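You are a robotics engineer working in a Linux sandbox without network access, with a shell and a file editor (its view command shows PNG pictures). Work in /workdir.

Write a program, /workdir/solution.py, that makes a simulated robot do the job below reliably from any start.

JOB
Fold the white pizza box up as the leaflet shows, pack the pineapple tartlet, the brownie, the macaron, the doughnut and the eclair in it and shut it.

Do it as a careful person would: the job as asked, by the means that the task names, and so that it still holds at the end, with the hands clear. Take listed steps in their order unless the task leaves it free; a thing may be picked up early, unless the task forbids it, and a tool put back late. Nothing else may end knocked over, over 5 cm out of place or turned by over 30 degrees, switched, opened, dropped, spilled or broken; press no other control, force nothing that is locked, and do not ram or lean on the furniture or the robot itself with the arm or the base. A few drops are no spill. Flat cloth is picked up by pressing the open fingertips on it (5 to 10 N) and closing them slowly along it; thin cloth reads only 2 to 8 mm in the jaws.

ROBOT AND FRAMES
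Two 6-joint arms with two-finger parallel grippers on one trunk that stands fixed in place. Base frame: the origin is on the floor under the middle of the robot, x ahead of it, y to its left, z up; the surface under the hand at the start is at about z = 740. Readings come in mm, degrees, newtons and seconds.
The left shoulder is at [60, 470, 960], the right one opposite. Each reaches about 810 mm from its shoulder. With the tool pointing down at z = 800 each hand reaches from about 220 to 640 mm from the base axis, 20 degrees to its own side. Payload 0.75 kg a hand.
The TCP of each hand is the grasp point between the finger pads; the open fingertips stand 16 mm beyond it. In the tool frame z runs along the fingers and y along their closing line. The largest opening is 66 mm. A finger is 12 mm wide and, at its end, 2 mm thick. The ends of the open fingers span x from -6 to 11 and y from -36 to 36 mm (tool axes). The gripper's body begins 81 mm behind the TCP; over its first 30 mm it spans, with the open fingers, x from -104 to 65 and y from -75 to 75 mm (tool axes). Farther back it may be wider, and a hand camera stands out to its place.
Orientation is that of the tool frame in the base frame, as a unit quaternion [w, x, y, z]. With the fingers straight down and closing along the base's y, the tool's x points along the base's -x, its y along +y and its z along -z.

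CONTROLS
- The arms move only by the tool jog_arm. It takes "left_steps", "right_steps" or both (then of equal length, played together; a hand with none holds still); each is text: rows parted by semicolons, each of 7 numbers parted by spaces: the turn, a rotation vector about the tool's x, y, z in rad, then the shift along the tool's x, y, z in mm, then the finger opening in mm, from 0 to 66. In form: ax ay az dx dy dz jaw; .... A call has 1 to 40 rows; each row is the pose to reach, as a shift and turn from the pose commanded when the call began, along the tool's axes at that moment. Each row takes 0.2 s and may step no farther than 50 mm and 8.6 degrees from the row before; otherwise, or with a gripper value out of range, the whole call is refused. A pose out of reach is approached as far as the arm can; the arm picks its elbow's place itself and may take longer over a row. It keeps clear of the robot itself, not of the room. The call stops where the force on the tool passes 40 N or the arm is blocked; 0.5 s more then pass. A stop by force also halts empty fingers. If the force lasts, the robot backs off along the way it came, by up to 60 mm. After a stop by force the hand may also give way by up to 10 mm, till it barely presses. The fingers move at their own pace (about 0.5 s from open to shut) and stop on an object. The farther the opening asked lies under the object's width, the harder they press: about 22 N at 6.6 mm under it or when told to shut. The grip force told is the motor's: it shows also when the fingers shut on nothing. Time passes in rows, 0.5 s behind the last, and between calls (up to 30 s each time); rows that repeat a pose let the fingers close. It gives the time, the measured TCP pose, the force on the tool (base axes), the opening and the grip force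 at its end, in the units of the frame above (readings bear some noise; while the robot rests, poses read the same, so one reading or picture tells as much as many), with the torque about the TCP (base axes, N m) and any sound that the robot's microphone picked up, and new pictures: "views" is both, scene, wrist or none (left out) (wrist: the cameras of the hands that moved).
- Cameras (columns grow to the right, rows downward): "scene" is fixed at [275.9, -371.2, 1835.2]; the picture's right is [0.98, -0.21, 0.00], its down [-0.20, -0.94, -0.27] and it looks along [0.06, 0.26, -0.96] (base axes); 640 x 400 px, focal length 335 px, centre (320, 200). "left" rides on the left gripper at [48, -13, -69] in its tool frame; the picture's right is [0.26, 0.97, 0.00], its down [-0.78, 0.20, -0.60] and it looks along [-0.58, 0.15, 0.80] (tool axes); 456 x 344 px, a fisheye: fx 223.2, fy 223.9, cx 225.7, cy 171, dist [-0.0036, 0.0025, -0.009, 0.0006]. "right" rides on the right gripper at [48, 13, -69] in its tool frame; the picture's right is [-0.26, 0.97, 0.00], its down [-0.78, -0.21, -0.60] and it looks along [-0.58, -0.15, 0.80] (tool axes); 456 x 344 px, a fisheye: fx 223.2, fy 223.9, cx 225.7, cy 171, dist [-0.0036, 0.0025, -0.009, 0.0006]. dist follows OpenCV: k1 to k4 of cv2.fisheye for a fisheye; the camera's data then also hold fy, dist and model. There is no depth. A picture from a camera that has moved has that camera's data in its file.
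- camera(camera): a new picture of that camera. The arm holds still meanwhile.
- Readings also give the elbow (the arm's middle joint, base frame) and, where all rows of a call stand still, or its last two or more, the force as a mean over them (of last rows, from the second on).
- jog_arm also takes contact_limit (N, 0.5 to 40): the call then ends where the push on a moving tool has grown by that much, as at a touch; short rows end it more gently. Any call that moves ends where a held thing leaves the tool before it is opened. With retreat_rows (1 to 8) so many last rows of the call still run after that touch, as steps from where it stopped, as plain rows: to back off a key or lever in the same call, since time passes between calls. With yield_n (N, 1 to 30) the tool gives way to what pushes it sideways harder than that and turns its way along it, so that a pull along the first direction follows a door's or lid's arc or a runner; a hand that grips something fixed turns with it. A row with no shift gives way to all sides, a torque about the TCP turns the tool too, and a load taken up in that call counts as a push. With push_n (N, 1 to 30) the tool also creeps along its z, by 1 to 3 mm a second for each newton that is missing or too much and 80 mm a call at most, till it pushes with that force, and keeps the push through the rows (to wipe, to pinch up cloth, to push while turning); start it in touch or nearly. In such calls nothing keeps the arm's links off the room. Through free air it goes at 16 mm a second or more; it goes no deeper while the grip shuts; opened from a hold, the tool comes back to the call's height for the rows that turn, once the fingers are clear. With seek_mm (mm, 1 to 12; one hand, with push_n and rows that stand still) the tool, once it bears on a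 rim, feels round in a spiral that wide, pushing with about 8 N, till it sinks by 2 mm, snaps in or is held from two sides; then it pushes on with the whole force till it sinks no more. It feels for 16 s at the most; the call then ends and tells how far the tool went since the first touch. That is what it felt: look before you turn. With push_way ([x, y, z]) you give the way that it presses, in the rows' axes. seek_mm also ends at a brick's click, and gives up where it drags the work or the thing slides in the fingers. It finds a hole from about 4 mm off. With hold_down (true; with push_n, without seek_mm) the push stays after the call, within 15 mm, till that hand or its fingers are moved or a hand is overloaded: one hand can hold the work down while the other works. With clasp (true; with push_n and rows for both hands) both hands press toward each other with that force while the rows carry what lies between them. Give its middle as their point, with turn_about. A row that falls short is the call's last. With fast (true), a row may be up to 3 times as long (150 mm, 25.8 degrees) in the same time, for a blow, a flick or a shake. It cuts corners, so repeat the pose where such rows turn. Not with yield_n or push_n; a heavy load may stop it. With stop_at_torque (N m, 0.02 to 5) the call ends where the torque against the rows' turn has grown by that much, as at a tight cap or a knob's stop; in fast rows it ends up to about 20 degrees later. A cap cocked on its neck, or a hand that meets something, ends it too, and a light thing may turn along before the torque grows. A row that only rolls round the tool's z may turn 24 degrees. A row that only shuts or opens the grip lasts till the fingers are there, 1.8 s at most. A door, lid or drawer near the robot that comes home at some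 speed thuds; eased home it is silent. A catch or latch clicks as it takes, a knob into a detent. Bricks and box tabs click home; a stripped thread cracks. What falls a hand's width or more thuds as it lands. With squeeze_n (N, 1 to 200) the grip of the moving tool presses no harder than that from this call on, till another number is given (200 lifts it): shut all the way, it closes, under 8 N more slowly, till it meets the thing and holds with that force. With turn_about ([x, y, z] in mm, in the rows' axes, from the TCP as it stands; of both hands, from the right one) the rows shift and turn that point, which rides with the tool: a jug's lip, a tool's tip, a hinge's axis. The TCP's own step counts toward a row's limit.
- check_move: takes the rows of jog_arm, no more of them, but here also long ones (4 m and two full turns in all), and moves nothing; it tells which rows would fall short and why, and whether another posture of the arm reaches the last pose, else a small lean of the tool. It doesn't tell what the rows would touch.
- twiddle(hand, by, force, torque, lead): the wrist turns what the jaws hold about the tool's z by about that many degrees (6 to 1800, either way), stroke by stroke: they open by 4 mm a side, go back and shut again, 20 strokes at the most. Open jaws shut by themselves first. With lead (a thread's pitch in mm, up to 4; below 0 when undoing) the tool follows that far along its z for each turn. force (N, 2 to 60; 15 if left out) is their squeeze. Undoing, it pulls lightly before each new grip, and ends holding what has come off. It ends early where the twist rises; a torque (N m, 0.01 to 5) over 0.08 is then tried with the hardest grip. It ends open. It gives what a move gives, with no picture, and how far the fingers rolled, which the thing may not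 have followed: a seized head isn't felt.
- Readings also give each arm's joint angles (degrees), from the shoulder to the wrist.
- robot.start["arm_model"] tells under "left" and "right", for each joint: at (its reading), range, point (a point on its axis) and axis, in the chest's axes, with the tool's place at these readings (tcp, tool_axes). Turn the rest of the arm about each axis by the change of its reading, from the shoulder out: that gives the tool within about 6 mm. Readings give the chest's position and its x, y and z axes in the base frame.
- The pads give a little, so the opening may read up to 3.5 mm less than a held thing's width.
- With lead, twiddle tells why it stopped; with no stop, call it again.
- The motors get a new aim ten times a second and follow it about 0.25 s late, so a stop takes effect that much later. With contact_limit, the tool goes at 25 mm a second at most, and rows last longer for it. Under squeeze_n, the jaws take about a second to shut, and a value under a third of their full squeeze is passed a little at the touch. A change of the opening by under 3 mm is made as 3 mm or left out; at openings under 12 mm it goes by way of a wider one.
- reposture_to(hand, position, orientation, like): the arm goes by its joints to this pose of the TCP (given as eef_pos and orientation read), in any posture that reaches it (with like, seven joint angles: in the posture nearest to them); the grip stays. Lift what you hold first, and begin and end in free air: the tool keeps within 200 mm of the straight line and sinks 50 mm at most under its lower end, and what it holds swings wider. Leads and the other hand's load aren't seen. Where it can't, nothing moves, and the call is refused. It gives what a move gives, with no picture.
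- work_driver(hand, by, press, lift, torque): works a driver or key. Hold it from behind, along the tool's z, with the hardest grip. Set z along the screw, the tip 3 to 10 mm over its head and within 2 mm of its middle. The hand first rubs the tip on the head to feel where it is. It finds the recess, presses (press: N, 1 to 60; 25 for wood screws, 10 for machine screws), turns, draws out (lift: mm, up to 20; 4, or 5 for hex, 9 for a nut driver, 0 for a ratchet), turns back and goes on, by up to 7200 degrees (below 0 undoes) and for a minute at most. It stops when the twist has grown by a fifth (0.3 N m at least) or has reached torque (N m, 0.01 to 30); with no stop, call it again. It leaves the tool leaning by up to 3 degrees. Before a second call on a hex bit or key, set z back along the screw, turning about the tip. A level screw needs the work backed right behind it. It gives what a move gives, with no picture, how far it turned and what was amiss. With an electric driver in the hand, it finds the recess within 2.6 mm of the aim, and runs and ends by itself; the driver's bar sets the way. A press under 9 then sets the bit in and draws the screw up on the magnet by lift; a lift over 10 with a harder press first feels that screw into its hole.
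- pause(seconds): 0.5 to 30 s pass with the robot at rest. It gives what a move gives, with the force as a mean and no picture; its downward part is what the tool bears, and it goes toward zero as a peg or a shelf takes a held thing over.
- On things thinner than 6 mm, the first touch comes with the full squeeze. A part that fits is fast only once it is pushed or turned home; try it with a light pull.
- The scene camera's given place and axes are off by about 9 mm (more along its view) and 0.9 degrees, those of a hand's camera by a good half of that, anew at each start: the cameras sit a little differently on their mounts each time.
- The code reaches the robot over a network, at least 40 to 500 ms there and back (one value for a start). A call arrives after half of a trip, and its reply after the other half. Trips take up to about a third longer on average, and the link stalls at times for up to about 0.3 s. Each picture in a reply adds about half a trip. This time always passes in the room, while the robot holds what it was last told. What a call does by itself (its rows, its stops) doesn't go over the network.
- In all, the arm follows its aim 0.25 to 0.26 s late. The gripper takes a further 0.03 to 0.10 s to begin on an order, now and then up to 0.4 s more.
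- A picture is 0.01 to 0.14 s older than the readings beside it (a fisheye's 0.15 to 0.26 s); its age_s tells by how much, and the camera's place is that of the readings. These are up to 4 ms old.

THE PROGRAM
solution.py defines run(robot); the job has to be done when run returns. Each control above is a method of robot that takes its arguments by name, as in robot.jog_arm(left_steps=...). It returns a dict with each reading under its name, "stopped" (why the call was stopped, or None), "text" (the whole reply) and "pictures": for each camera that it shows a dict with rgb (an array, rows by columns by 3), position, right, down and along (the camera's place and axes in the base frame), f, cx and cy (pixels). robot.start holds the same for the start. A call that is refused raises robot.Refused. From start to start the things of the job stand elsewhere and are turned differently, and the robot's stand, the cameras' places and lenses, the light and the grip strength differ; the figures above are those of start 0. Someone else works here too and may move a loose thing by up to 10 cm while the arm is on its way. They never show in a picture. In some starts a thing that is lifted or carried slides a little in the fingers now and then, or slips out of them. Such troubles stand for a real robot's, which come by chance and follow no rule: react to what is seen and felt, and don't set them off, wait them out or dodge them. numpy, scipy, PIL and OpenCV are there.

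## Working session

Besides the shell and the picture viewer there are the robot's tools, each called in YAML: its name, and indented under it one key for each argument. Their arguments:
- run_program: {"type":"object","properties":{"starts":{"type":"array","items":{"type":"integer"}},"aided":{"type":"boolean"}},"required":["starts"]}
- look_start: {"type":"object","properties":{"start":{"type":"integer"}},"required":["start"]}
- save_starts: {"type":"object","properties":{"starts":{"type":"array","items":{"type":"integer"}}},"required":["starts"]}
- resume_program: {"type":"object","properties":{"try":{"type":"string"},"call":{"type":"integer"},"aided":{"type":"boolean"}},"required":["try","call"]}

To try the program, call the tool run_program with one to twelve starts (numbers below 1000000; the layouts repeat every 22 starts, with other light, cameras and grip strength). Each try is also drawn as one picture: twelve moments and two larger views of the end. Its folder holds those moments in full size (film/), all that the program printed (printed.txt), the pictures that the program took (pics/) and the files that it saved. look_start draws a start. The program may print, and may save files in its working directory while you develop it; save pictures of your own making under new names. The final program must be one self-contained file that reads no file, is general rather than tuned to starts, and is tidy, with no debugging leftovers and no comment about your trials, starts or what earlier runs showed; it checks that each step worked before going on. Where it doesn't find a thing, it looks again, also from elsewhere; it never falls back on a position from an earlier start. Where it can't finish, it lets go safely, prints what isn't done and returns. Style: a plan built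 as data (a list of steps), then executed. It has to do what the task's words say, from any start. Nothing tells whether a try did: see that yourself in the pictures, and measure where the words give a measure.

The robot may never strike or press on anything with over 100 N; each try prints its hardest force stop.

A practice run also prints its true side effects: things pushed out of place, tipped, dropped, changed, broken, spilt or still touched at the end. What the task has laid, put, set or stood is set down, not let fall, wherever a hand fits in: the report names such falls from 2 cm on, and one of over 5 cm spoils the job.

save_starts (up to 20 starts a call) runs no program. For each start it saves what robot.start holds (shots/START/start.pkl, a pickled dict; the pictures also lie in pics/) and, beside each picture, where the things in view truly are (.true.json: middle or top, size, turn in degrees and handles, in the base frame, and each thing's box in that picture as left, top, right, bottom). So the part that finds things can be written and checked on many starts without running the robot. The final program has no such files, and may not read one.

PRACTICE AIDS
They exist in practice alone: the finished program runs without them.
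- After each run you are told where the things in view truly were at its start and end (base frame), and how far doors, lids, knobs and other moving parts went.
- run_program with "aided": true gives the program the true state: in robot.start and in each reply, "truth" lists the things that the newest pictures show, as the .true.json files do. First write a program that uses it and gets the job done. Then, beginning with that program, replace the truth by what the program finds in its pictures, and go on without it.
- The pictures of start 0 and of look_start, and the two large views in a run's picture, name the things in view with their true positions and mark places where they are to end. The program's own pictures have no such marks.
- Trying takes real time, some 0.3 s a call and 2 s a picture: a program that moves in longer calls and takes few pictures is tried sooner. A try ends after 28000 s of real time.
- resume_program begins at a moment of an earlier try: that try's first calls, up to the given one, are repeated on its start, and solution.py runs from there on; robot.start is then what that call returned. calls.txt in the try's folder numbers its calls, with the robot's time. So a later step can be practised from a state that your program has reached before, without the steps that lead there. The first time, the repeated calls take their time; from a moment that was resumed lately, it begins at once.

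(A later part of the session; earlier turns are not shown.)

```bash
cd /workdir; cat core/f_folding.py
```

```text
'## Finding and placing the box'
VIEWPOINTS=[{'left':Way((342,90,850),aimed(-50,25),66),'right':Way((342,-360,850),aimed(40,10),66)},
            {'left':Way((442,60,830),aimed(-60,30,80),40),'right':Way((452,-270,830),aimed(60,25,-80),40)},
            {'left':Way((352,30,820),aimed(-40,10,-30),66),'right':Way((352,-290,820),aimed(50,5,20),66)}]
def find_box(rig):
    """Finds the flat blank, and learns the errors of both arms by looking at it from several places."""
    world,sightings=rig.world,0; world.expect_pose([*WORK_MIDDLE,0],20,5)
    for arm in rig.arms.values(): arm.sync()
    for ways in (None,*VIEWPOINTS):
        if ways: rig.move({side:[way.but(free=True,rest=2)] for side,way in ways.items()})
        shots=[rig.shot(side) for side in HANDS]
        for shot in shots: world.see_fingers(shot,rig.arms[shot.camera].width)
        sightings+=bool(world.find(shots) if sightings else world.search(shots[not ways:]+[rig.shot('scene')],160,50))
    if sightings<3: raise Trouble('the box is not to be seen')
def slide_flat(rig):
    """Drags the blank to its place with the fingertips of both hands."""
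    def pressing(side,pose,**more):
        point=rig.at(*spots[side],CARD,pose); out=point-SHOULDER[side]
        return Way(point,aimed(bearing(out),np.clip((length(out[:2])-470)/5,0,42)),14,**more)
    def dragging(side):
        pull=unit(pressing(side,rig.place).at-pressing(side,start).at)*5-8*UP
        return [pressing(side,start+(rig.place-start)*part,force=pull,speed=50) for part in np.linspace(.1,1,10)]
    spots={'left':(0,135 if rig.world.angles['front']<10 else 40),'right':(0,-200)}
    for side,arm in rig.arms.items():
        rig.release(arm); arm.travel(pressing(side,rig.world.pose).up(72,jaw=WIDEST))
    rig.look(*HANDS); start=rig.world.pose.copy()
    rig.move({side:[pressing(side,start).up(20),pressing(side,start,speed=40),pressing(side,start,force=-8*UP,rest=1)] for side in HANDS})
    rig.world.expect_pose(rig.place,12,3); rig.move({side:dragging(side) for side in HANDS})
    rig.move({side:[arm.here,arm.here.up(72,jaw=WIDEST,rest=2)] for side,arm in rig.arms.items()})
ASTRIDE_FRONT=ry(-12)@aimed(-90,0,-90)
def slide_formed(rig):
    """Takes the box to its place by its front wall."""
    arm,grip=rig.left,(0,103.2,17); rig.park(rig.right); rig.release(arm)
    arm.travel(rig.way(grip,ASTRIDE_FRONT,WIDEST).up(70)); rig.look(*HANDS); way=rig.way(grip,ASTRIDE_FRONT,32)
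    arm.go(way.up(50),way.but(speed=60)); arm.go(way.but(jaw=10,pinch=True,rest=4),squeeze_n=15)
    rig.world.expect_pose(rig.place,6,3); way=rig.way(grip,ASTRIDE_FRONT,32)
    arm.go(way.but(jaw=10,pinch=True,speed=70,rest=1)); arm.go(way.but(rest=2),way.up(50),way.up(70,jaw=WIDEST,rest=2),squeeze_n=200)
def bring_to(rig,place):
    """Sees to it that the box stands at the place."""
    rig.place=place
    for _ in range(4):
        if length(rig.world.pose[:2]-place[:2])<9 and abs(rig.world.pose[2]-place[2])<4: return
        (slide_flat if place is FOLDING_PLACE else slide_formed)(rig)
        if not rig.world.find([rig.shot(side) for side in HANDS]): raise Trouble('the box is not to be seen')
    raise Trouble('the box does not come to its place')
def on_panel(rig,name,spot,**angles):
    """A point of a panel, in the box's frame, were the hinges at these angles."""
    R,shift=frames(rig.world.pose,{**rig.world.angles,**angles})[name]
    return rig.local(R@spot+shift)
def touching(rig,arm,name,angles,spot,R,jaw=0.,finger=0,off=0.,push=0.,force=(0,0,0),**more):
    """The waypoint that lays a fingertip on a spot of a panel's outer face, were the hinges at these angles."""
    axes,shift=frames(rig.world.pose,{**rig.world.angles,**angles})[name]; inward=axes[:,2]
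    way=Way(axes@[*spot,0]+shift,rig.axes@R,jaw,finger,force+inward*push,**more)
    way.R=arm.eased(way.plus(-inward*(off+8))).R
    points=np.vstack([solid.points@A.T+at for solid,A,at in finger_solids(way,(finger,) if finger else (1,-1))])
    points=(points-shift)@axes; way.at-=inward*(CARD/2+off+points[outside(name,points)<1,2].max())
    return way
'## Folding flaps that lie flat'
BASE_BY_LEFT=Hold('left',(0,84,CARD+1),aimed(-75,28,-90),15)
BASE_BY_RIGHT=Hold('right',(0,-42,CARD+1),aimed(90,23,90),19)
BACK_BY_LEFT=Hold('left',(0,-125,CARD+1),ry(-10)@aimed(-90,35,-90),18)
class Flap:
    """A flap, and how a hand works on it: at which station of its crease, and turned how.

    Lengths go outward from the crease and up from the table. most_lean is how far the hand can lean back there.
    """
    def __init__(s,name,side,station,heading,height,roll,tilt=0,most_lean=50):
        s.name,s.side,s.station,s.heading=name,side,station,heading
        s.height,s.roll,s.tilt,s.most_lean=height,roll,tilt,most_lean; s.inner,s.pull=-np.sign(roll),10 if heading else 7
    def way(s,rig,out,up,lean,jaw,finger,inward=0.,down=0.,**more):
        A=rig.axes@rz(s.heading)
        return Way(rig.at(*s.station,up)+A[:,0]*out,A@ry(-lean)@rx(s.tilt)@aimed(0,0,s.roll),jaw,finger,A@[-inward,0,-down],**more)
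    def over(s,rig):
        angle=rig.world.angles[s.name]
        return s.way(rig,-8,CARD+max(25,10+s.height*sin(angle)),-3,WIDEST,s.inner,rest=2)
    def approach(s,rig):
        rig.arms[s.side].travel(s.over(rig)); rig.look(s.side)
    def stroke(s,rig):
        """Pins the card down with one fingertip, nips the edge with the other and leans back. Tells if it held."""
        def pinning(lean,jaw,inward=0.,down=19.,**more): return s.way(rig,-9,CARD+1.8*max(0,sin(lean)),lean,jaw,s.inner,inward,down,**more)
        arm,angle=rig.arms[s.side],max(0,rig.world.angles[s.name]); span=9+s.height*cos(angle); wide=min(WIDEST,span+12)
        first=bearing([span,min(0,s.height*sin(angle)-CARD-.5)])
        leans=np.r_[np.linspace(first,0,5)[1:],1.5:min(s.most_lean,31):2.5] if angle<4 else np.linspace(2,s.most_lean,13)
        arm.go(pinning(first,wide,down=0).up(5),pinning(first,wide,down=0,speed=25),pinning(first,span+4,down=5,rest=1),pinning(first,span+4))
        arm.go(pinning(first,span-1,5,pinch=True,rest=3),squeeze_n=12)
        rig.world.expect(12,**{s.name:max(angle,sprung(leans[-1]+angle+6))}); rig.world.loosen(5,1.5)
        if arm.width>span-18: arm.go(*[pinning(lean,arm.width-1,s.pull,pinch=True) for lean in leans])
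        else: leans=[5]
        held=arm.width>span-12
        arm.go(pinning(leans[-1],min(WIDEST,arm.width+20),down=14),pinning(leans[-1]*.6,wide,down=8),pinning(5,wide,down=0).up(4),s.over(rig),squeeze_n=200)
        return held
    def behind(s,rig,angle,push=0.,down=0.,off=0.,**more):
        """The outer finger behind the flap at this angle: its pad on the edge at first, later its tip on the face."""
        edge=np.array([s.height*cos(angle)+CARD/2*sin(angle),s.height*sin(angle)+CARD/2*(1-cos(angle))])
        slope=max(81.4,angle); deep=min(13,(edge[1]-1)/sin(slope)) if angle<90 else 13
        out,up=edge[0]-deep*cos(slope)+off,edge[1]-deep*sin(slope)+.8
        return s.way(rig,out,up,-3,45,-s.inner,push*sin(angle),down-push*cos(angle),**more)
    def push_over(s,rig,top):
        """Lifts the flap by strokes until a finger fits behind it, and pushes it over to the angle top."""
        arm=rig.arms[s.side]; s.approach(rig)
        for _ in range(5):
            if rig.world.angles[s.name]>28: break
            s.stroke(rig); rig.look(s.side)
        else: raise Trouble('the flap does not rise')
        start=min(rig.world.angles[s.name],95); rig.world.expect(25,**{s.name:65}); rig.world.loosen(3,1)
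        rising=[s.behind(rig,angle,min(3,(angle-start)*.3),speed=60) for angle in np.linspace(start,100,9)]
        sinking=[s.behind(rig,angle,3,speed=60) for angle in np.arange(115,top-5,15)]
        arm.go(s.behind(rig,start,off=9).up(25),s.behind(rig,start,off=9,speed=60),*rising,*sinking,s.behind(rig,top,3,6*(top>170),speed=40,rest=5))
def fold_wall(rig,flap):
    """Bends a side wall so far over, against its own ears, that it stays upright."""
    def resting(wall,ear): return {flap.name:wall,'frontEar'+flap.name[-1]:ear,'backEar'+flap.name[-1]:ear}
    arm,world=rig.arms[flap.side],rig.world; bring_to(rig,FOLDING_PLACE); rig.hold(BASE_BY_LEFT); flap.push_over(rig,138)
    world.expect(14,**resting(80,-25))
    for force in (0,13,18,22,22,22,24,24):
        if force: arm.go(flap.behind(rig,bent+1,force*.5,force*.55,rest=8))
        u,_,z=rig.local(arm.here.at); bent=bearing([abs(u)-HALF_WIDTH,z-CARD/2])+1.5
        if bent>157: break
    inside=flap.way(rig,flap.height*.28,flap.height*.72,-3,45,flap.inner,speed=60)
    clear=flap.way(rig,-6,flap.height*.75,-3,45,flap.inner)
    arm.go(*[flap.behind(rig,angle) for angle in np.linspace(bent,85,6)],inside,clear,clear.up(40,jaw=WIDEST,rest=2))
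    world.expect(6,**resting(82,-37)); rig.look(*HANDS,otherwise=[resting(68,-8)])
    if world.angles[flap.name]<76: raise Trouble('the wall springs back too far')
def fold_lid_flap(rig,flap,top):
    """Bends a wing or the lip of the lid over to the angle top, from which it springs back to where it is wanted."""
    bring_to(rig,PACKING_PLACE); rig.hold(BACK_BY_LEFT); flap.push_over(rig,top); rest=sprung(top-3)
    clear=flap.behind(rig,rest-8,off=3)
    rig.arms[flap.side].go(*[flap.behind(rig,angle) for angle in np.linspace(top,rest,5)[1:]],clear,clear.up(40,rest=2))
    rig.world.expect(4,**{flap.name:rest}); rig.look(flap.side,otherwise=[{flap.name:35}])
'## Folding the ears and the front wall'
class Corner:
    """A corner of the box, and the hand that works astride of its side wall and ear, tilted along the wall."""
    def __init__(s,ear,tilt=28):
        s.ear,s.wall,s.tilt=ear,PANELS[ear].parent,tilt; s.across,s.along=np.sign(PANELS[ear].pivot[:2]).astype(int)
        s.side,s.hold=('left',BASE_BY_RIGHT) if s.along>0 else ('right',BASE_BY_LEFT); s.outer=s.across*s.along
    def axes(s,inward=0.): return ry(-s.across*inward)@aimed(-s.along*90,s.tilt)
def lean_wall(rig,corner,goal):
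    """Pushes a side wall to the angle goal. Within the play of its crease, from 83 to 93 degrees, it stays so."""
    def astride(angle,face=0,**more):
        u=corner.across*(HALF_WIDTH+38*cos(angle)+face*CARD/2)
        return rig.way((u,corner.along*50,CARD/2+38*sin(angle)),corner.axes(),40,face*corner.outer,**more)
    arm,start,rest=rig.arms[corner.side],rig.world.angles[corner.wall],np.clip(goal,83,92)
    bring_to(rig,FOLDING_PLACE); rig.hold(corner.hold); arm.travel(astride(start).up(38))
    arm.go(astride(start),astride(goal,np.sign(goal-rest),speed=50,rest=2),astride(rest),astride(rest).up(45,rest=2))
    rig.world.expect(3,**{corner.wall:rest}); rig.look(arm.side)
def fold_ear(rig,corner):
    """Pushes an ear round with one finger, low down and far out, so that its wall does not lean in and jam it."""
    def behind(angle,**more):
        height,reach=np.interp(angle,[-30,10,60,130],[20,13,12,20]),np.interp(angle,[60,130],[46,42])
        spot=(corner.across*(HALF_WIDTH+height),corner.along*(103.3+reach))
        angles={corner.ear:angle,corner.wall:upright+np.interp(angle,[100,150],[0,-3])}
        R=corner.axes(np.interp(angle,[-30,0,60,130],[1,-4,-4,18]))
        return touching(rig,arm,corner.ear,angles,spot,R,np.interp(angle,[60,120],[60,14]),corner.outer,**more)
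    arm,world,top=rig.arms[corner.side],rig.world,168.
    if world.angles[corner.wall]>88 and world.angles[corner.ear]<45: lean_wall(rig,corner,68)
    bring_to(rig,FOLDING_PLACE); rig.hold(corner.hold); upright=np.clip(world.angles[corner.wall],80,92)
    arm.travel(behind(min(world.angles[corner.ear],88),off=12).up(60,rest=2)); rig.look(arm.side)
    start,rest=min(world.angles[corner.ear],88),sprung(top)-3; first=behind(start,off=12,speed=80)
    pushing=[behind(angle,push=1.5,speed=60) for angle in np.linspace(start,top,13)]
    leaving=[behind(angle,off=off) for angle,off in zip(np.linspace(top,rest,5)[1:],(0,2,5,10))]
    world.expect(35,**{corner.ear:40}); world.expect(5,**{corner.wall:upright})
    arm.go(first.up(50),first,*pushing,pushing[-1].but(rest=4)); arm.go(*leaving,leaving[-1].up(60,jaw=50,rest=2))
    world.expect(5,**{corner.ear:90}); rig.look(arm.side,otherwise=[{corner.ear:angle} for angle in (-40,10,55)])
INNER_WALL=Flap('inner','left',(22,INNER_CREASE),90,48.7,90,-14,30)
def raise_front(rig):
    """Lifts the edge of the inner wall, gets a finger under it and takes the whole front up by it."""
    def under(angle,curl=1.,**more):
        angles=dict(front=angle,top=min(9,.6*angle)*curl,inner=lifted+min(22-lifted,angle)*curl)
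        spot=(0,INNER_END-np.interp(angle,[0,8,28],[2.6,4.6,22]))
        return touching(rig,arm,'inner',angles,spot,aimed(-90,35,-90),34,1,**more)
    arm,world,lifted=rig.left,rig.world,5.5; bring_to(rig,FOLDING_PLACE); rig.hold(BASE_BY_RIGHT); INNER_WALL.approach(rig)
    if not any(INNER_WALL.stroke(rig) for _ in range(3)): raise Trouble('the edge of the inner wall slips away')
    world.expect(2,inner=lifted,top=1); rig.look('left')
    arm.go(*arm.route(under(0,off=3).back(22)),under(0,off=3,force=-1.5*UP,speed=40)); world.expect(20,front=30)
    arm.go(*[under(angle,push=1,speed=60) for angle in np.linspace(0,88,17)])
    arm.go(under(75,.7),under(60,.4,off=2),under(45,0,off=5),under(42,0,off=5).back(40,rest=2))
    world.expect(5,front=42); world.expect(3,top=2,inner=8); rig.look('left',otherwise=[dict(front=0)])
def roll_front(rig):
    """Stands the front wall up between the fingers and rolls the inner wall over the ears."""
    def astride(front,roll,off,push=0.,**more):
        angles=dict(front=front,top=roll/2,inner=roll/2); height=np.interp(roll,[60,90,135],[35,30,25])
        span=on_panel(rig,'inner',(0,199,-CARD/2),**angles)-on_panel(rig,'front',(0,HALF_DEPTH+height,-CARD/2-off),**angles)
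        R=ry(-np.interp(roll,[90,150],[0,12]))@aimed(-90,np.clip(bearing([-span[1],span[2]]),6,50),-90)
        return touching(rig,arm,'inner',angles,(0,199),R,min(52,length(span)-2),-1,push=push,**{'speed':40,**more})
    arm,world=rig.left,rig.world; front,roll=world.angles['front'],world.angles['top']+world.angles['inner']
    path=[(55,20,8),(70,28,8),(85,36,8),(88,60,5,1),(88,80,4,2),(88,100,3,4),(89,120,2,6),(89,140,1,6)]
    ready=astride(front,roll,10); world.expect(15,front=60,top=25,inner=25)
    arm.go(*arm.route(ready.plus(rig.axes@[0,45,30])),ready.plus(rig.axes@[0,25,0]),ready.but(speed=60))
    arm.go(*[astride(max(front,a),max(roll,b),*rest) for a,b,*rest in path])
def tuck_front(rig):
    """Rolls the inner wall down and works it to and fro between the fingers until both its tabs have clicked home."""
    def outer(v,z,jaw,tilt,**more): return rig.way((0,v,z),ry(-12)@aimed(-90,tilt,-90),jaw,1,**more)
    arm,world=rig.left,rig.world; bring_to(rig,FOLDING_PLACE); rig.hold(BASE_BY_RIGHT)
    if world.angles['top']+world.angles['inner']<140: roll_front(rig)
    else: arm.go(*arm.route(outer(114,60,44,3)))
    arm.go(outer(111,23,40,3,speed=40),outer(111,12,44,4,force=-2*UP,speed=40,rest=1))
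    arm.go(*[outer(109,12,jaw,5,force=-2*UP,rest=1) for jaw in (32,22,15)])
    for _ in range(6):
        home=rig.clicks>=2
        arm.go(outer(108.5,12,10,6,pinch=True,rest=3),outer(108.5,12,10,-6,pinch=True,rest=2),outer(110,12,20,-4,rest=1),outer(110,12,20,6))
        if home: break
    clear=outer(118,17,30,0); arm.go(clear,clear.up(55))
    world.expect(2,front=90,top=83,inner=96); rig.park(arm); rig.look('left',otherwise=[dict(front=55,top=35,inner=35)])
    if rig.clicks<2: raise Trouble('the tabs have not clicked home')
    world.expect(1,**{name:91 for name in HINGES if name.startswith(('side','frontEar'))})
'## The lid'
MIDDLE_BY_LEFT=Hold('left',(0,35,CARD+1),aimed(-90,15,-90),18)
RIM_BY_LEFT=Hold('left',(0,103,RIM),aimed(-90,22,-90),15)
def lift_lid(rig):
    """Swings the lid up by a wing, so far that it stays off the table."""
    def on_wing(back,lid,jaw=3,pinch=True,**more):
        point=on_panel(rig,'wingN',(-LID_HALF_WIDTH-26,-290,0),back=back,lid=lid,wingN=101)
        return rig.way(point,rx(-.43*(back+lid))@ry(8-back/10)@aimed(180,0,-90),jaw,pinch=pinch,**more)
    arm,world=rig.right,rig.world; bring_to(rig,PACKING_PLACE); rig.hold(MIDDLE_BY_LEFT); start=max(0,world.angles['back'])
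    arm.travel(on_wing(start,0,WIDEST,False).up(45,rest=2)); rig.look('right')
    arm.go(on_wing(start,0,46,False,speed=50)); arm.go(on_wing(start,0,rest=6),squeeze_n=12); world.expect(7,back=8)
    if arm.width<.5: raise Trouble('the wing is not between the fingers')
    arm.go(*[on_wing(back,back*.2) for back in np.linspace(start+5,67,8)],slips=0)
    arm.go(*[on_wing(back,back*.1) for back in (50,35,20)],slips=0); clear=on_wing(20,0,40,False,rest=2)
    arm.go(clear,clear.back(50,rest=2),squeeze_n=200); world.expect(5,back=14); world.expect(3,lid=0)
    rig.park(arm); rig.look(*HANDS,otherwise=[dict(back=0)])
def behind_lid(rig,back,lid,near=False,**more):
    """The right fingertips on the lid's outside: the nearer to its hinge, the farther it has come."""
    spot=(0,LID_END+(178 if near else np.interp(back+lid,[5,30,45,105,155],[5,12,14,60,130])))
    return touching(rig,rig.right,'lid',dict(back=back,lid=lid),spot,aimed(90,60 if near else 48,90),**more)
def push_lid(rig,path,near=False):
    """Gets behind the lid with the right hand, and pushes it through those angles of the path that lie ahead."""
    back,lid=rig.world.angles['back'],rig.world.angles['lid']; ready=behind_lid(rig,back,lid,near,off=min(9,back/3))
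    rig.right.go(*rig.right.route(ready.plus(rig.axes@[0,-55,10])),ready.but(speed=50))
    rig.world.expect(15,back=max(back,35)); rig.world.expect(4+path[-1][1]/3,lid=max(lid,path[-1][1]/2))
    rig.right.go(ready,*[behind_lid(rig,max(a,back),max(b,lid),near) for a,b in path if a>back+3 or b>lid+3])
BACK_WALL_UP=((20,2),(35,4),(45,6),(60,8),(75,11),(91,15))
def raise_back(rig):
    """Pushes the back wall upright by the lid, and lets both down to where they rest."""
    bring_to(rig,PACKING_PLACE); rig.hold(MIDDLE_BY_LEFT); push_lid(rig,BACK_WALL_UP); clear=behind_lid(rig,22,2,off=6)
    rig.right.go(*[behind_lid(rig,back,4) for back in (75,60,45,33)],clear,clear.plus(rig.axes@[0,-55,10]))
    rig.world.expect(4,back=24); rig.world.expect(3,lid=4); rig.park(rig.right); rig.look(*HANDS,otherwise=[dict(back=10,lid=0)])
def astride_lip(rig,lid,lip,back=87,push=0.,**more):
    """One fingertip on the lid and the other on its lip."""
    spots=(('lid',28),('lip',np.interp(lid,[82,87],[-21,-12])))
    upper,lower=(on_panel(rig,name,(0,LID_END+v,-CARD/2),back=back,lid=lid,lip=lip) for name,v in spots); span=upper-lower
    return rig.way(upper,aimed(-90,bearing([-span[1],span[2]]),-90),length(span),-1,rig.axes@[0,-push,0],**more)
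LID_RESTS=[dict(back=back,lid=lid,lip=lip) for back,lid,lip in ((24,4,70),(35,17,70),(47,31,70),(37,48,65),(52,52,65),(52,52,40),(70,58,65),(84,66,70),(86,82,88),(89,92,87))]
def swing_lid_over(rig):
    """The right hand brings the lid over the box. One that is bent already is pushed near its hinge, to spare its wings."""
    left,lid,front=rig.left,rig.world.angles['lid'],rig.way((0,111.5,35),aimed(-90,50,-90),speed=40)
    if lid<35: rig.hold(RIM_BY_LEFT)
    else: left.travel(front.plus(rig.axes@[0,45,20],speed=120)); left.go(front)
    rig.world.otherwise=LID_RESTS; push_lid(rig,BACK_WALL_UP+((92,25),(92,35)),lid>=35)
    if lid>=35: rig.right.go(behind_lid(rig,91,lid+4,speed=50))
    rig.release(left); left.go(left.way.plus(rig.axes@[0,25,15]),rig.way((0,170,150),aimed(-90,20,-90),45))
    rig.right.go(*[behind_lid(rig,91,max(lid+4,angle),speed=60) for angle in (45,55,62)])
    return max(lid+4,62)
def shut_lid(rig):
    """The left hand takes the lid over and tucks its lip in, while the right one keeps the box from sliding back."""
    left,right,world=rig.left,rig.right,rig.world
    if world.angles['back']+world.angles['lid']<115: bring_to(rig,PACKING_PLACE)
    lip=min(world.angles['lip']-18,66); lid=min(swing_lid_over(rig),80)
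    ready=astride_lip(rig,lid-2,lip,90); stop=rig.way((0,-111.5,38),aimed(90,48,90),speed=30,rest=2)
    left.go(ready.plus(rig.axes@[0,25,35]),ready.up(10),ready.but(speed=50),astride_lip(rig,max(lid,68),lip,speed=50))
    right.go(right.way.back(14),stop.plus(rig.axes@[0,-10,70],speed=120),stop.plus(rig.axes@[0,-22,10],speed=120),stop)
    path=((68,70,0),(69,95,2),(70,112,3),(72,124,3),(78,124,3),(82,124,3),(85,114,3),(87,104,2))
    left.go(*[astride_lip(rig,max(lid,a),b,push=push,speed=40) for a,b,push in path])
    opened=left.way.but(jaw=46,force=(0,0,0),R=rig.axes@aimed(-90,10,-90)); pressing=rig.way((0,68,RIM),aimed(-90,3,-90),46,-1,speed=40)
    left.go(opened,pressing,pressing.but(force=-6*UP,rest=3))
    left.go(pressing,pressing.up(30),pressing.plus(rig.axes@[0,60,110],speed=120)); right.go(stop.plus(rig.axes@[0,-40,0],speed=120))
    world.expect(2,**LID_RESTS[-1])
    if not rig.survey(): raise Trouble('the box is not to be seen')
```

```bash
cd /workdir; cat core/e_motion.py core/h_plan.py
```

```text
'## Moving the arms'
ROW_TIME,MOST_ROWS,WIDEST=.2,40,66.
class Way:
    """A waypoint: at is the place of one fingertip (finger 1 or -1) or of the point between both (0).

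    The hand exerts force there. With pinch the jaws are told to shut, and jaw is the width they should meet. rest
    counts rows of standing still. A free waypoint is reached by the joints, any other along a straight line.
    """
    def __init__(s,at,R,jaw=0.,finger=0,force=(0,0,0),pinch=False,speed=120.,rest=0,free=False):
        s.at,s.R,s.force=np.array(at,float),R,np.array(force,float)
        s.jaw,s.finger,s.pinch=jaw,finger,pinch
        s.speed,s.rest,s.free=speed,rest,free
    def but(s,**changes): return Way(**{**vars(s),'rest':0,'free':False,**changes})
    def plus(s,shift,**changes): return s.but(at=s.at+shift,**changes)
    def up(s,mm,**changes): return s.plus(UP*mm,**changes)
    def back(s,mm,**changes): return s.plus(-s.R[:,2]*mm,**changes)
    @property
    def tip(s):
        """From the TCP to the fingertip."""
        return s.R@[3.,s.finger*(s.jaw/2+.5),15.6]
    @property
    def tcp(s): return s.at-s.tip
def blend(a,b,part):
    at,jaw,finger,force=(p+(q-p)*part for p,q in zip((a.at,a.jaw,a.finger,a.force),(b.at,b.jaw,b.finger,b.force)))
    return Way(at,a.R@rotmat(rotvec(a.R.T@b.R)*part),jaw,finger,force,b.pinch)
Row=namedtuple('Row','way goal aim')
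class Arm:
    """One arm. A row's goal is the joint readings wanted; its aim lies so far beyond that the force results."""
    def __init__(s,rig,side):
        s.rig,s.side,s.world=rig,side,rig.world; s.read(rig.reply)
        s.command,s.trend,s.holding=s.q,np.zeros(6),None; s.slack,s.unsure=False,True
        s.row=Row(s.way_at(s.q,s.width,0),s.q,s.q)
    def read(s,reply): s.q,s.width=joint_readings(s.side,reply),reply[s.side+'_width']
    def way_at(s,q,jaw,finger,**more):
        way=Way(*s.world.tool(s.side,q),jaw,finger,**more)
        return way.plus(way.tip)
    @property
    def way(s):
        """The waypoint at which the hand was last told to be."""
        last=s.row.way
        return s.way_at(s.row.goal,last.jaw,last.finger,force=last.force,pinch=last.pinch)
    @property
    def here(s):
        """Where the hand is."""
        return s.way_at(s.q,s.width,s.row.way.finger)
    def halt(s):
        s.row=Row(s.row.way.but(jaw=s.width,force=(0,0,0)),s.q,s.q); s.slack,s.holding=False,None
    def joints(s,way):
        """The joint readings for a waypoint, or None if it is out of reach."""
        q=s.world.readings(s.side,way.tcp,way.R)
        return q if q is not None and ((q>JOINT_RANGES[:,0])&(q<JOINT_RANGES[:,1])).all() else None
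    def eased(s,way):
        """The waypoint, leaned about its fingertip as little as the arm's reach demands."""
        axis=np.cross(unit((way.at-SHOULDER[s.side])*[1,1,0]),UP)
        for lean in np.radians(np.arange(0,55,.5)):
            leaned=way.but(R=rotmat(axis*lean)@way.R,rest=way.rest,free=way.free); q=s.world.readings(s.side,leaned.tcp,leaned.R)
            if q is not None and q[2]>JOINT_RANGES[2,0]+2 and q[1]<JOINT_RANGES[1,1]-1: return leaned
        return way
    def leg(s,start,end,count):
        """So many rows from the row start to the waypoint end."""
        rows,last=[],s.joints(end)
        for part in np.arange(1,count+1)/count:
            way=blend(start.way,end,part)
            q=None if last is None else start.goal+(last-start.goal)*part if end.free else s.joints(way)
            if q is None: raise Trouble(f'the {s.side} hand cannot reach {end.at.round()}')
            wrench=np.r_[way.force,np.cross(way.tip,way.force)]/1000
            rows.append(Row(way,q,q+jacobian(s.side,q).T@wrench/JOINT_STIFFNESS))
        return rows
    def rows_needed(s,start,end):
        a=start.way
        count=max(length(end.at-a.at)/end.speed/ROW_TIME,length(end.force-a.force)/2,abs(end.jaw-a.jaw)/25,1)
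        while True:
            count=int(np.ceil(count)); poses=[forward(s.side,row.goal) for row in [start]+s.leg(start,end,count)]
            stride=max(max(length(p-q)/26,turn_between(A,B)/6.6) for (p,A),(q,B) in zip(poses,poses[1:]))
            if stride<=1: return count
            count*=stride
    def text(s,rows):
        """The rows as jog_arm takes them, with the joints' sag and friction made up for."""
        origin,axes=tcp,R=forward(s.side,s.command); lines=[]
        for row in rows:
            step=row.aim-s.row.aim; s.trend,s.row=np.where(np.abs(step)>.02,np.sign(step),s.trend),row
            sag,trail=joint_play(s.side,row.goal); wanted=row.aim-sag+trail*s.trend; far,turned=forward(s.side,wanted)
            s.command=s.command+(wanted-s.command)/max(length(far-tcp)/48,turn_between(R,turned)/8.3,1)
            tcp,R=forward(s.side,s.command); jaw=0 if row.way.pinch else np.clip(row.way.jaw,0,WIDEST)
            lines.append(' '.join(f'{x:.5f}' for x in (*rotvec(axes.T@R),*(tcp-origin)@axes,jaw)))
        return '; '.join(lines)
    def sync(s):
        """Makes the commanded pose a known one."""
        command=s.q-joint_play(s.side,s.q)[0]; tcp,R=forward(s.side,command); x,y,z,w=Rotation.from_matrix(R).as_quat().tolist()
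        s.halt(); s.rig.take(s.rig.robot.reposture_to(hand=s.side,position=tcp.tolist(),orientation=[w,x,y,z])); s.command,s.unsure=command,False
    def go(s,*ways,**options): return s.rig.move({s.side:ways},**options)
    def clearance(s,way,solids,most):
        return gap(finger_solids(way)+palm_solids(way),solids,most)
    def route(s,goal):
        """Waypoints up, across and down to the goal, clear of the box on the way across."""
        start,goal=s.way.but(force=(0,0,0),pinch=False),s.eased(goal); box=box_solids(s.world.pose,s.world.angles)
        for height in TABLE+np.array([72,100,130,165,200,240,280]):
            first,last=(s.eased(w.up(max(0,height-min(w.tcp[2]+w.but(finger=k).tip[2] for k in (-1,1))))) for w in (start,goal))
            last=last.but(force=(0,0,0),speed=160.,free=True); rows=s.leg(Row(first,s.joints(first) if s.joints(first) is not None else s.q,None),last,9)
            if all(s.clearance(s.way_at(row.goal,row.way.jaw,0),box,12)>=12 for row in rows): break
        return [first,last,goal.but(rest=goal.rest)]
    def travel(s,goal):
        """Goes to a waypoint in free air, and makes sure of the commanded pose there if a stop has blurred it."""
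        s.go(*s.route(goal))
        if s.unsure: s.sync(); s.go(goal.up(8),goal)
FOLDING_PLACE,PACKING_PLACE=np.array([412.,-88,0]),np.array([415.,12,0])
LOOKOUTS={'left':((-20,215,135),aimed(-90,5)),'right':((0,-280,135),aimed(90,5))}
Hold=namedtuple('Hold','side at R force')
class Rig:
    """The robot with what it knows. place is where the box is being worked on."""
    def __init__(s,robot):
        s.robot,s.reply,s.world=robot,robot.start,World(robot.start); s.place=FOLDING_PLACE
        s.clicks,s.stock=0,Stock(s)
        s.arms={side:Arm(s,side) for side in HANDS}; s.left,s.right=s.arms.values()
    def take(s,reply):
        s.reply=reply; s.clicks+=sum(line.count('click') for line in reply['text'].splitlines() if 'heard' in line)
        for arm in s.arms.values(): arm.read(reply)
    @property
    def axes(s): return rz(s.world.pose[2])
    def at(s,u,v,z,pose=None):
        """A point of the box's frame in the base frame."""
        x,y,turn=s.world.pose if pose is None else pose
        return rz(turn)@[u,v,z]+[x,y,TABLE]
    def local(s,point): return (point-s.at(0,0,0))@s.axes
    def way(s,at,R,*more,**named):
        """A waypoint given in the box's frame."""
        return Way(s.at(*at),s.axes@R,*more,**named)
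    def rows(s,paths):
        """The rows of the hands for their waypoints, which they reach together."""
        rows={side:[s.arms[side].row._replace(way=s.arms[side].way)] for side in paths}
        for ways in zip(*paths.values()):
            ends={side:s.arms[side].eased(way) for side,way in zip(paths,ways)}
            count=max(s.arms[side].rows_needed(rows[side][-1],end) for side,end in ends.items())
            for side,end in ends.items():
                rows[side]+=s.arms[side].leg(rows[side][-1],end,count); rows[side]+=rows[side][-1:]*max(way.rest for way in ways)
        return {side:them[1:] for side,them in rows.items()}
    def move(s,paths,slips=6,**options):
        """Moves the hands along their waypoints, going on so many times when card slips off a finger."""
        rows=s.rows(paths); total,done=max(map(len,rows.values())),0
        while done<total:
            for side,arm in s.arms.items():
                if arm.slack: rows.setdefault(side,[arm.row]*total)
                arm.slack=False
            steps={side+'_steps':s.arms[side].text(them[done:done+MOST_ROWS]) for side,them in rows.items()}
            s.take(s.robot.jog_arm(views='none',**steps,**options)); stopped=s.reply['stopped']
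            if not stopped and 'out of reach' not in s.reply['text']:
                done+=MOST_ROWS
                continue
            for side,arm in s.arms.items():
                if stopped or side in rows: arm.command=arm.q-.45*joint_play(side,arm.q)[0]; arm.slack=arm.unsure=True
            if not (slips and stopped and 'left the tool' in stopped):
                for side in paths: s.arms[side].halt()
                raise Stopped(stopped or 'a row fell short')
            slips-=1; done+=int(re.search(r'row (\d+)',stopped)[1])-1
    def shot(s,camera):
        picture=Picture(s.robot.camera(camera=camera)['pictures'][camera])
        return Shot(camera,picture,s.arms[camera].q if camera in HANDS else None)
    def look(s,*cameras,otherwise=()):
        """Looks how the box stands, and makes sure that it has not been moved."""
        before=s.world.pose.copy(); s.world.loosen(2,.6); s.world.otherwise=[*s.world.otherwise,*otherwise]
        if not s.world.find([s.shot(camera) for camera in cameras]): raise Trouble('the box is not to be seen')
        if length(s.world.pose[:2]-before[:2])>20 or abs(s.world.pose[2]-before[2])>8: raise Trouble('the box has moved')
    def release(s,arm):
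        """Ends a hold, or any other force of the hand."""
        arm.holding=None
        if arm.way.force.any(): arm.go(arm.way.but(force=(0,0,0)))
    def park(s,*arms):
        """Takes the hands to their lookouts, high enough to be clear of the box."""
        for arm in arms:
            at,R=LOOKOUTS[arm.side]; way=Way(s.at(*at,s.place),R,WIDEST); box=box_solids(s.world.pose,s.world.angles)
            while arm.clearance(way,box,20)<20: way=way.up(20)
            s.release(arm)
            if length(arm.way.at-way.at)>5: arm.travel(way)
    def hold(s,hold):
        """Presses the box down with one hand, the other being out of the way."""
        arm=s.arms[hold.side]
        if arm.holding is not hold:
            s.park(s.left if arm is s.right else s.right); s.release(arm)
            arm.travel(s.way(hold.at,hold.R,WIDEST).up(70)); s.look(*HANDS); spot=s.way(hold.at,hold.R)
            arm.go(spot.up(70),spot.up(8),spot.but(speed=40),spot.but(force=-UP*hold.force)); arm.holding=hold
    def survey(s):
        """Finds the box anew from both lookouts and the scene camera."""
        s.park(s.left,s.right); s.world.loosen(6,2)
        return s.world.find([s.shot(camera) for camera in (*HANDS,'scene')])
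    def let_go(s):
        """Backs both hands out of wherever they are."""
        for arm in s.arms.values():
            s.release(arm); way=arm.here.but(jaw=min(WIDEST,arm.width+14*arm.way.pinch))
            arm.go(way.but(rest=2),way.back(55),squeeze_n=200)
'## The plan'
Step=namedtuple('Step','what act arguments check')
def bent(**least): return lambda rig:all(rig.world.angles[name]>angle for name,angle in least.items())
def packed(*pastries): return lambda rig:all(pastry in rig.stock.packed for pastry in pastries)
WALL_F=Flap('sideF','right',(HALF_WIDTH,-60),0,51.2,-90,10)
WALL_N=Flap('sideN','right',(-HALF_WIDTH,-60),180,51.2,-90,-10)
WING_N=Flap('wingN','right',(-LID_HALF_WIDTH,-235),180,43.8,-90)
WING_F=Flap('wingF','right',(LID_HALF_WIDTH,-295),0,43.8,-90,most_lean=45)
LIP=Flap('lip','right',(0,LID_END),-90,43.7,-90)
BACK_N,BACK_F,FRONT_N,FRONT_F=Corner('backEarN'),Corner('backEarF'),Corner('frontEarN'),Corner('frontEarF',35)
PLAN=[Step('find the box',find_box,(),bent()),
      Step('fold up the far side wall',fold_wall,(WALL_F,),bent(sideF=65)),
      Step('fold up the near side wall',fold_wall,(WALL_N,),bent(sideN=65)),
      Step('fold in the near back ear',fold_ear,(BACK_N,),bent(backEarN=72)),
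      Step('fold in the far back ear',fold_ear,(BACK_F,),bent(backEarF=72)),
      Step('fold in the near front ear',fold_ear,(FRONT_N,),bent(frontEarN=72)),
      Step('straighten the near side wall',lean_wall,(FRONT_N,96),bent(sideN=78)),
      Step('fold in the far front ear',fold_ear,(FRONT_F,),bent(frontEarF=72)),
      Step('straighten the far side wall',lean_wall,(FRONT_F,96),bent(sideF=78)),
      Step('fold up the front wall',raise_front,(),bent(front=25)),
      Step('roll the inner wall over until its tabs click',tuck_front,(),bent(front=80,top=65,inner=75)),
      Step('fold the near wing of the lid',fold_lid_flap,(WING_N,176),bent(wingN=80)),
      Step('fold the far wing of the lid',fold_lid_flap,(WING_F,176),bent(wingF=80)),
      Step('fold the lip of the lid',fold_lid_flap,(LIP,138),bent(lip=52)),
      Step('lift the lid off the table',lift_lid,(),bent(back=6)),
      Step('fold up the back wall with the lid',raise_back,(),bent(back=16)),
      Step('find the pastries',find_pastries,PASTRIES,bent()),
      *[Step(f'pack the {pastry.name}',pack,(pastry,),packed(pastry)) for pastry in PASTRIES],
      Step('look over the packed box',look_over,(),packed(*PASTRIES)),
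      Step('shut the lid',shut_lid,(),bent(back=82,lid=84))]
MOST_TRIES=4
def recover(rig):
    """Lets go, and looks at everything anew from the lookouts."""
    for _ in range(3):
        try:
            rig.let_go()
            if rig.survey(): return
        except (Trouble,rig.robot.Refused): continue
def attempt(rig,step):
    """Does one step, and tells whether it has worked."""
    try:
        step.act(rig,*step.arguments)
    except (Trouble,rig.robot.Refused) as trouble:
        print(f'Trouble with "{step.what}": {trouble}'); recover(rig)
        return False
    return step.check(rig)
def run(robot):
    rig,tries,done=Rig(robot),Counter(),set()
    while True:
        open_steps=[step for step in PLAN if step not in done or not step.check(rig)]
        if not open_steps or tries[open_steps[0]]>=MOST_TRIES: break
        step=open_steps[0]; tries[step]+=1; done.discard(step)
        if attempt(rig,step): done.add(step)
    if open_steps: recover(rig)
    print('Not done: '+'; '.join(step.what for step in open_steps) if open_steps else 'The box is folded, packed and shut.')
```

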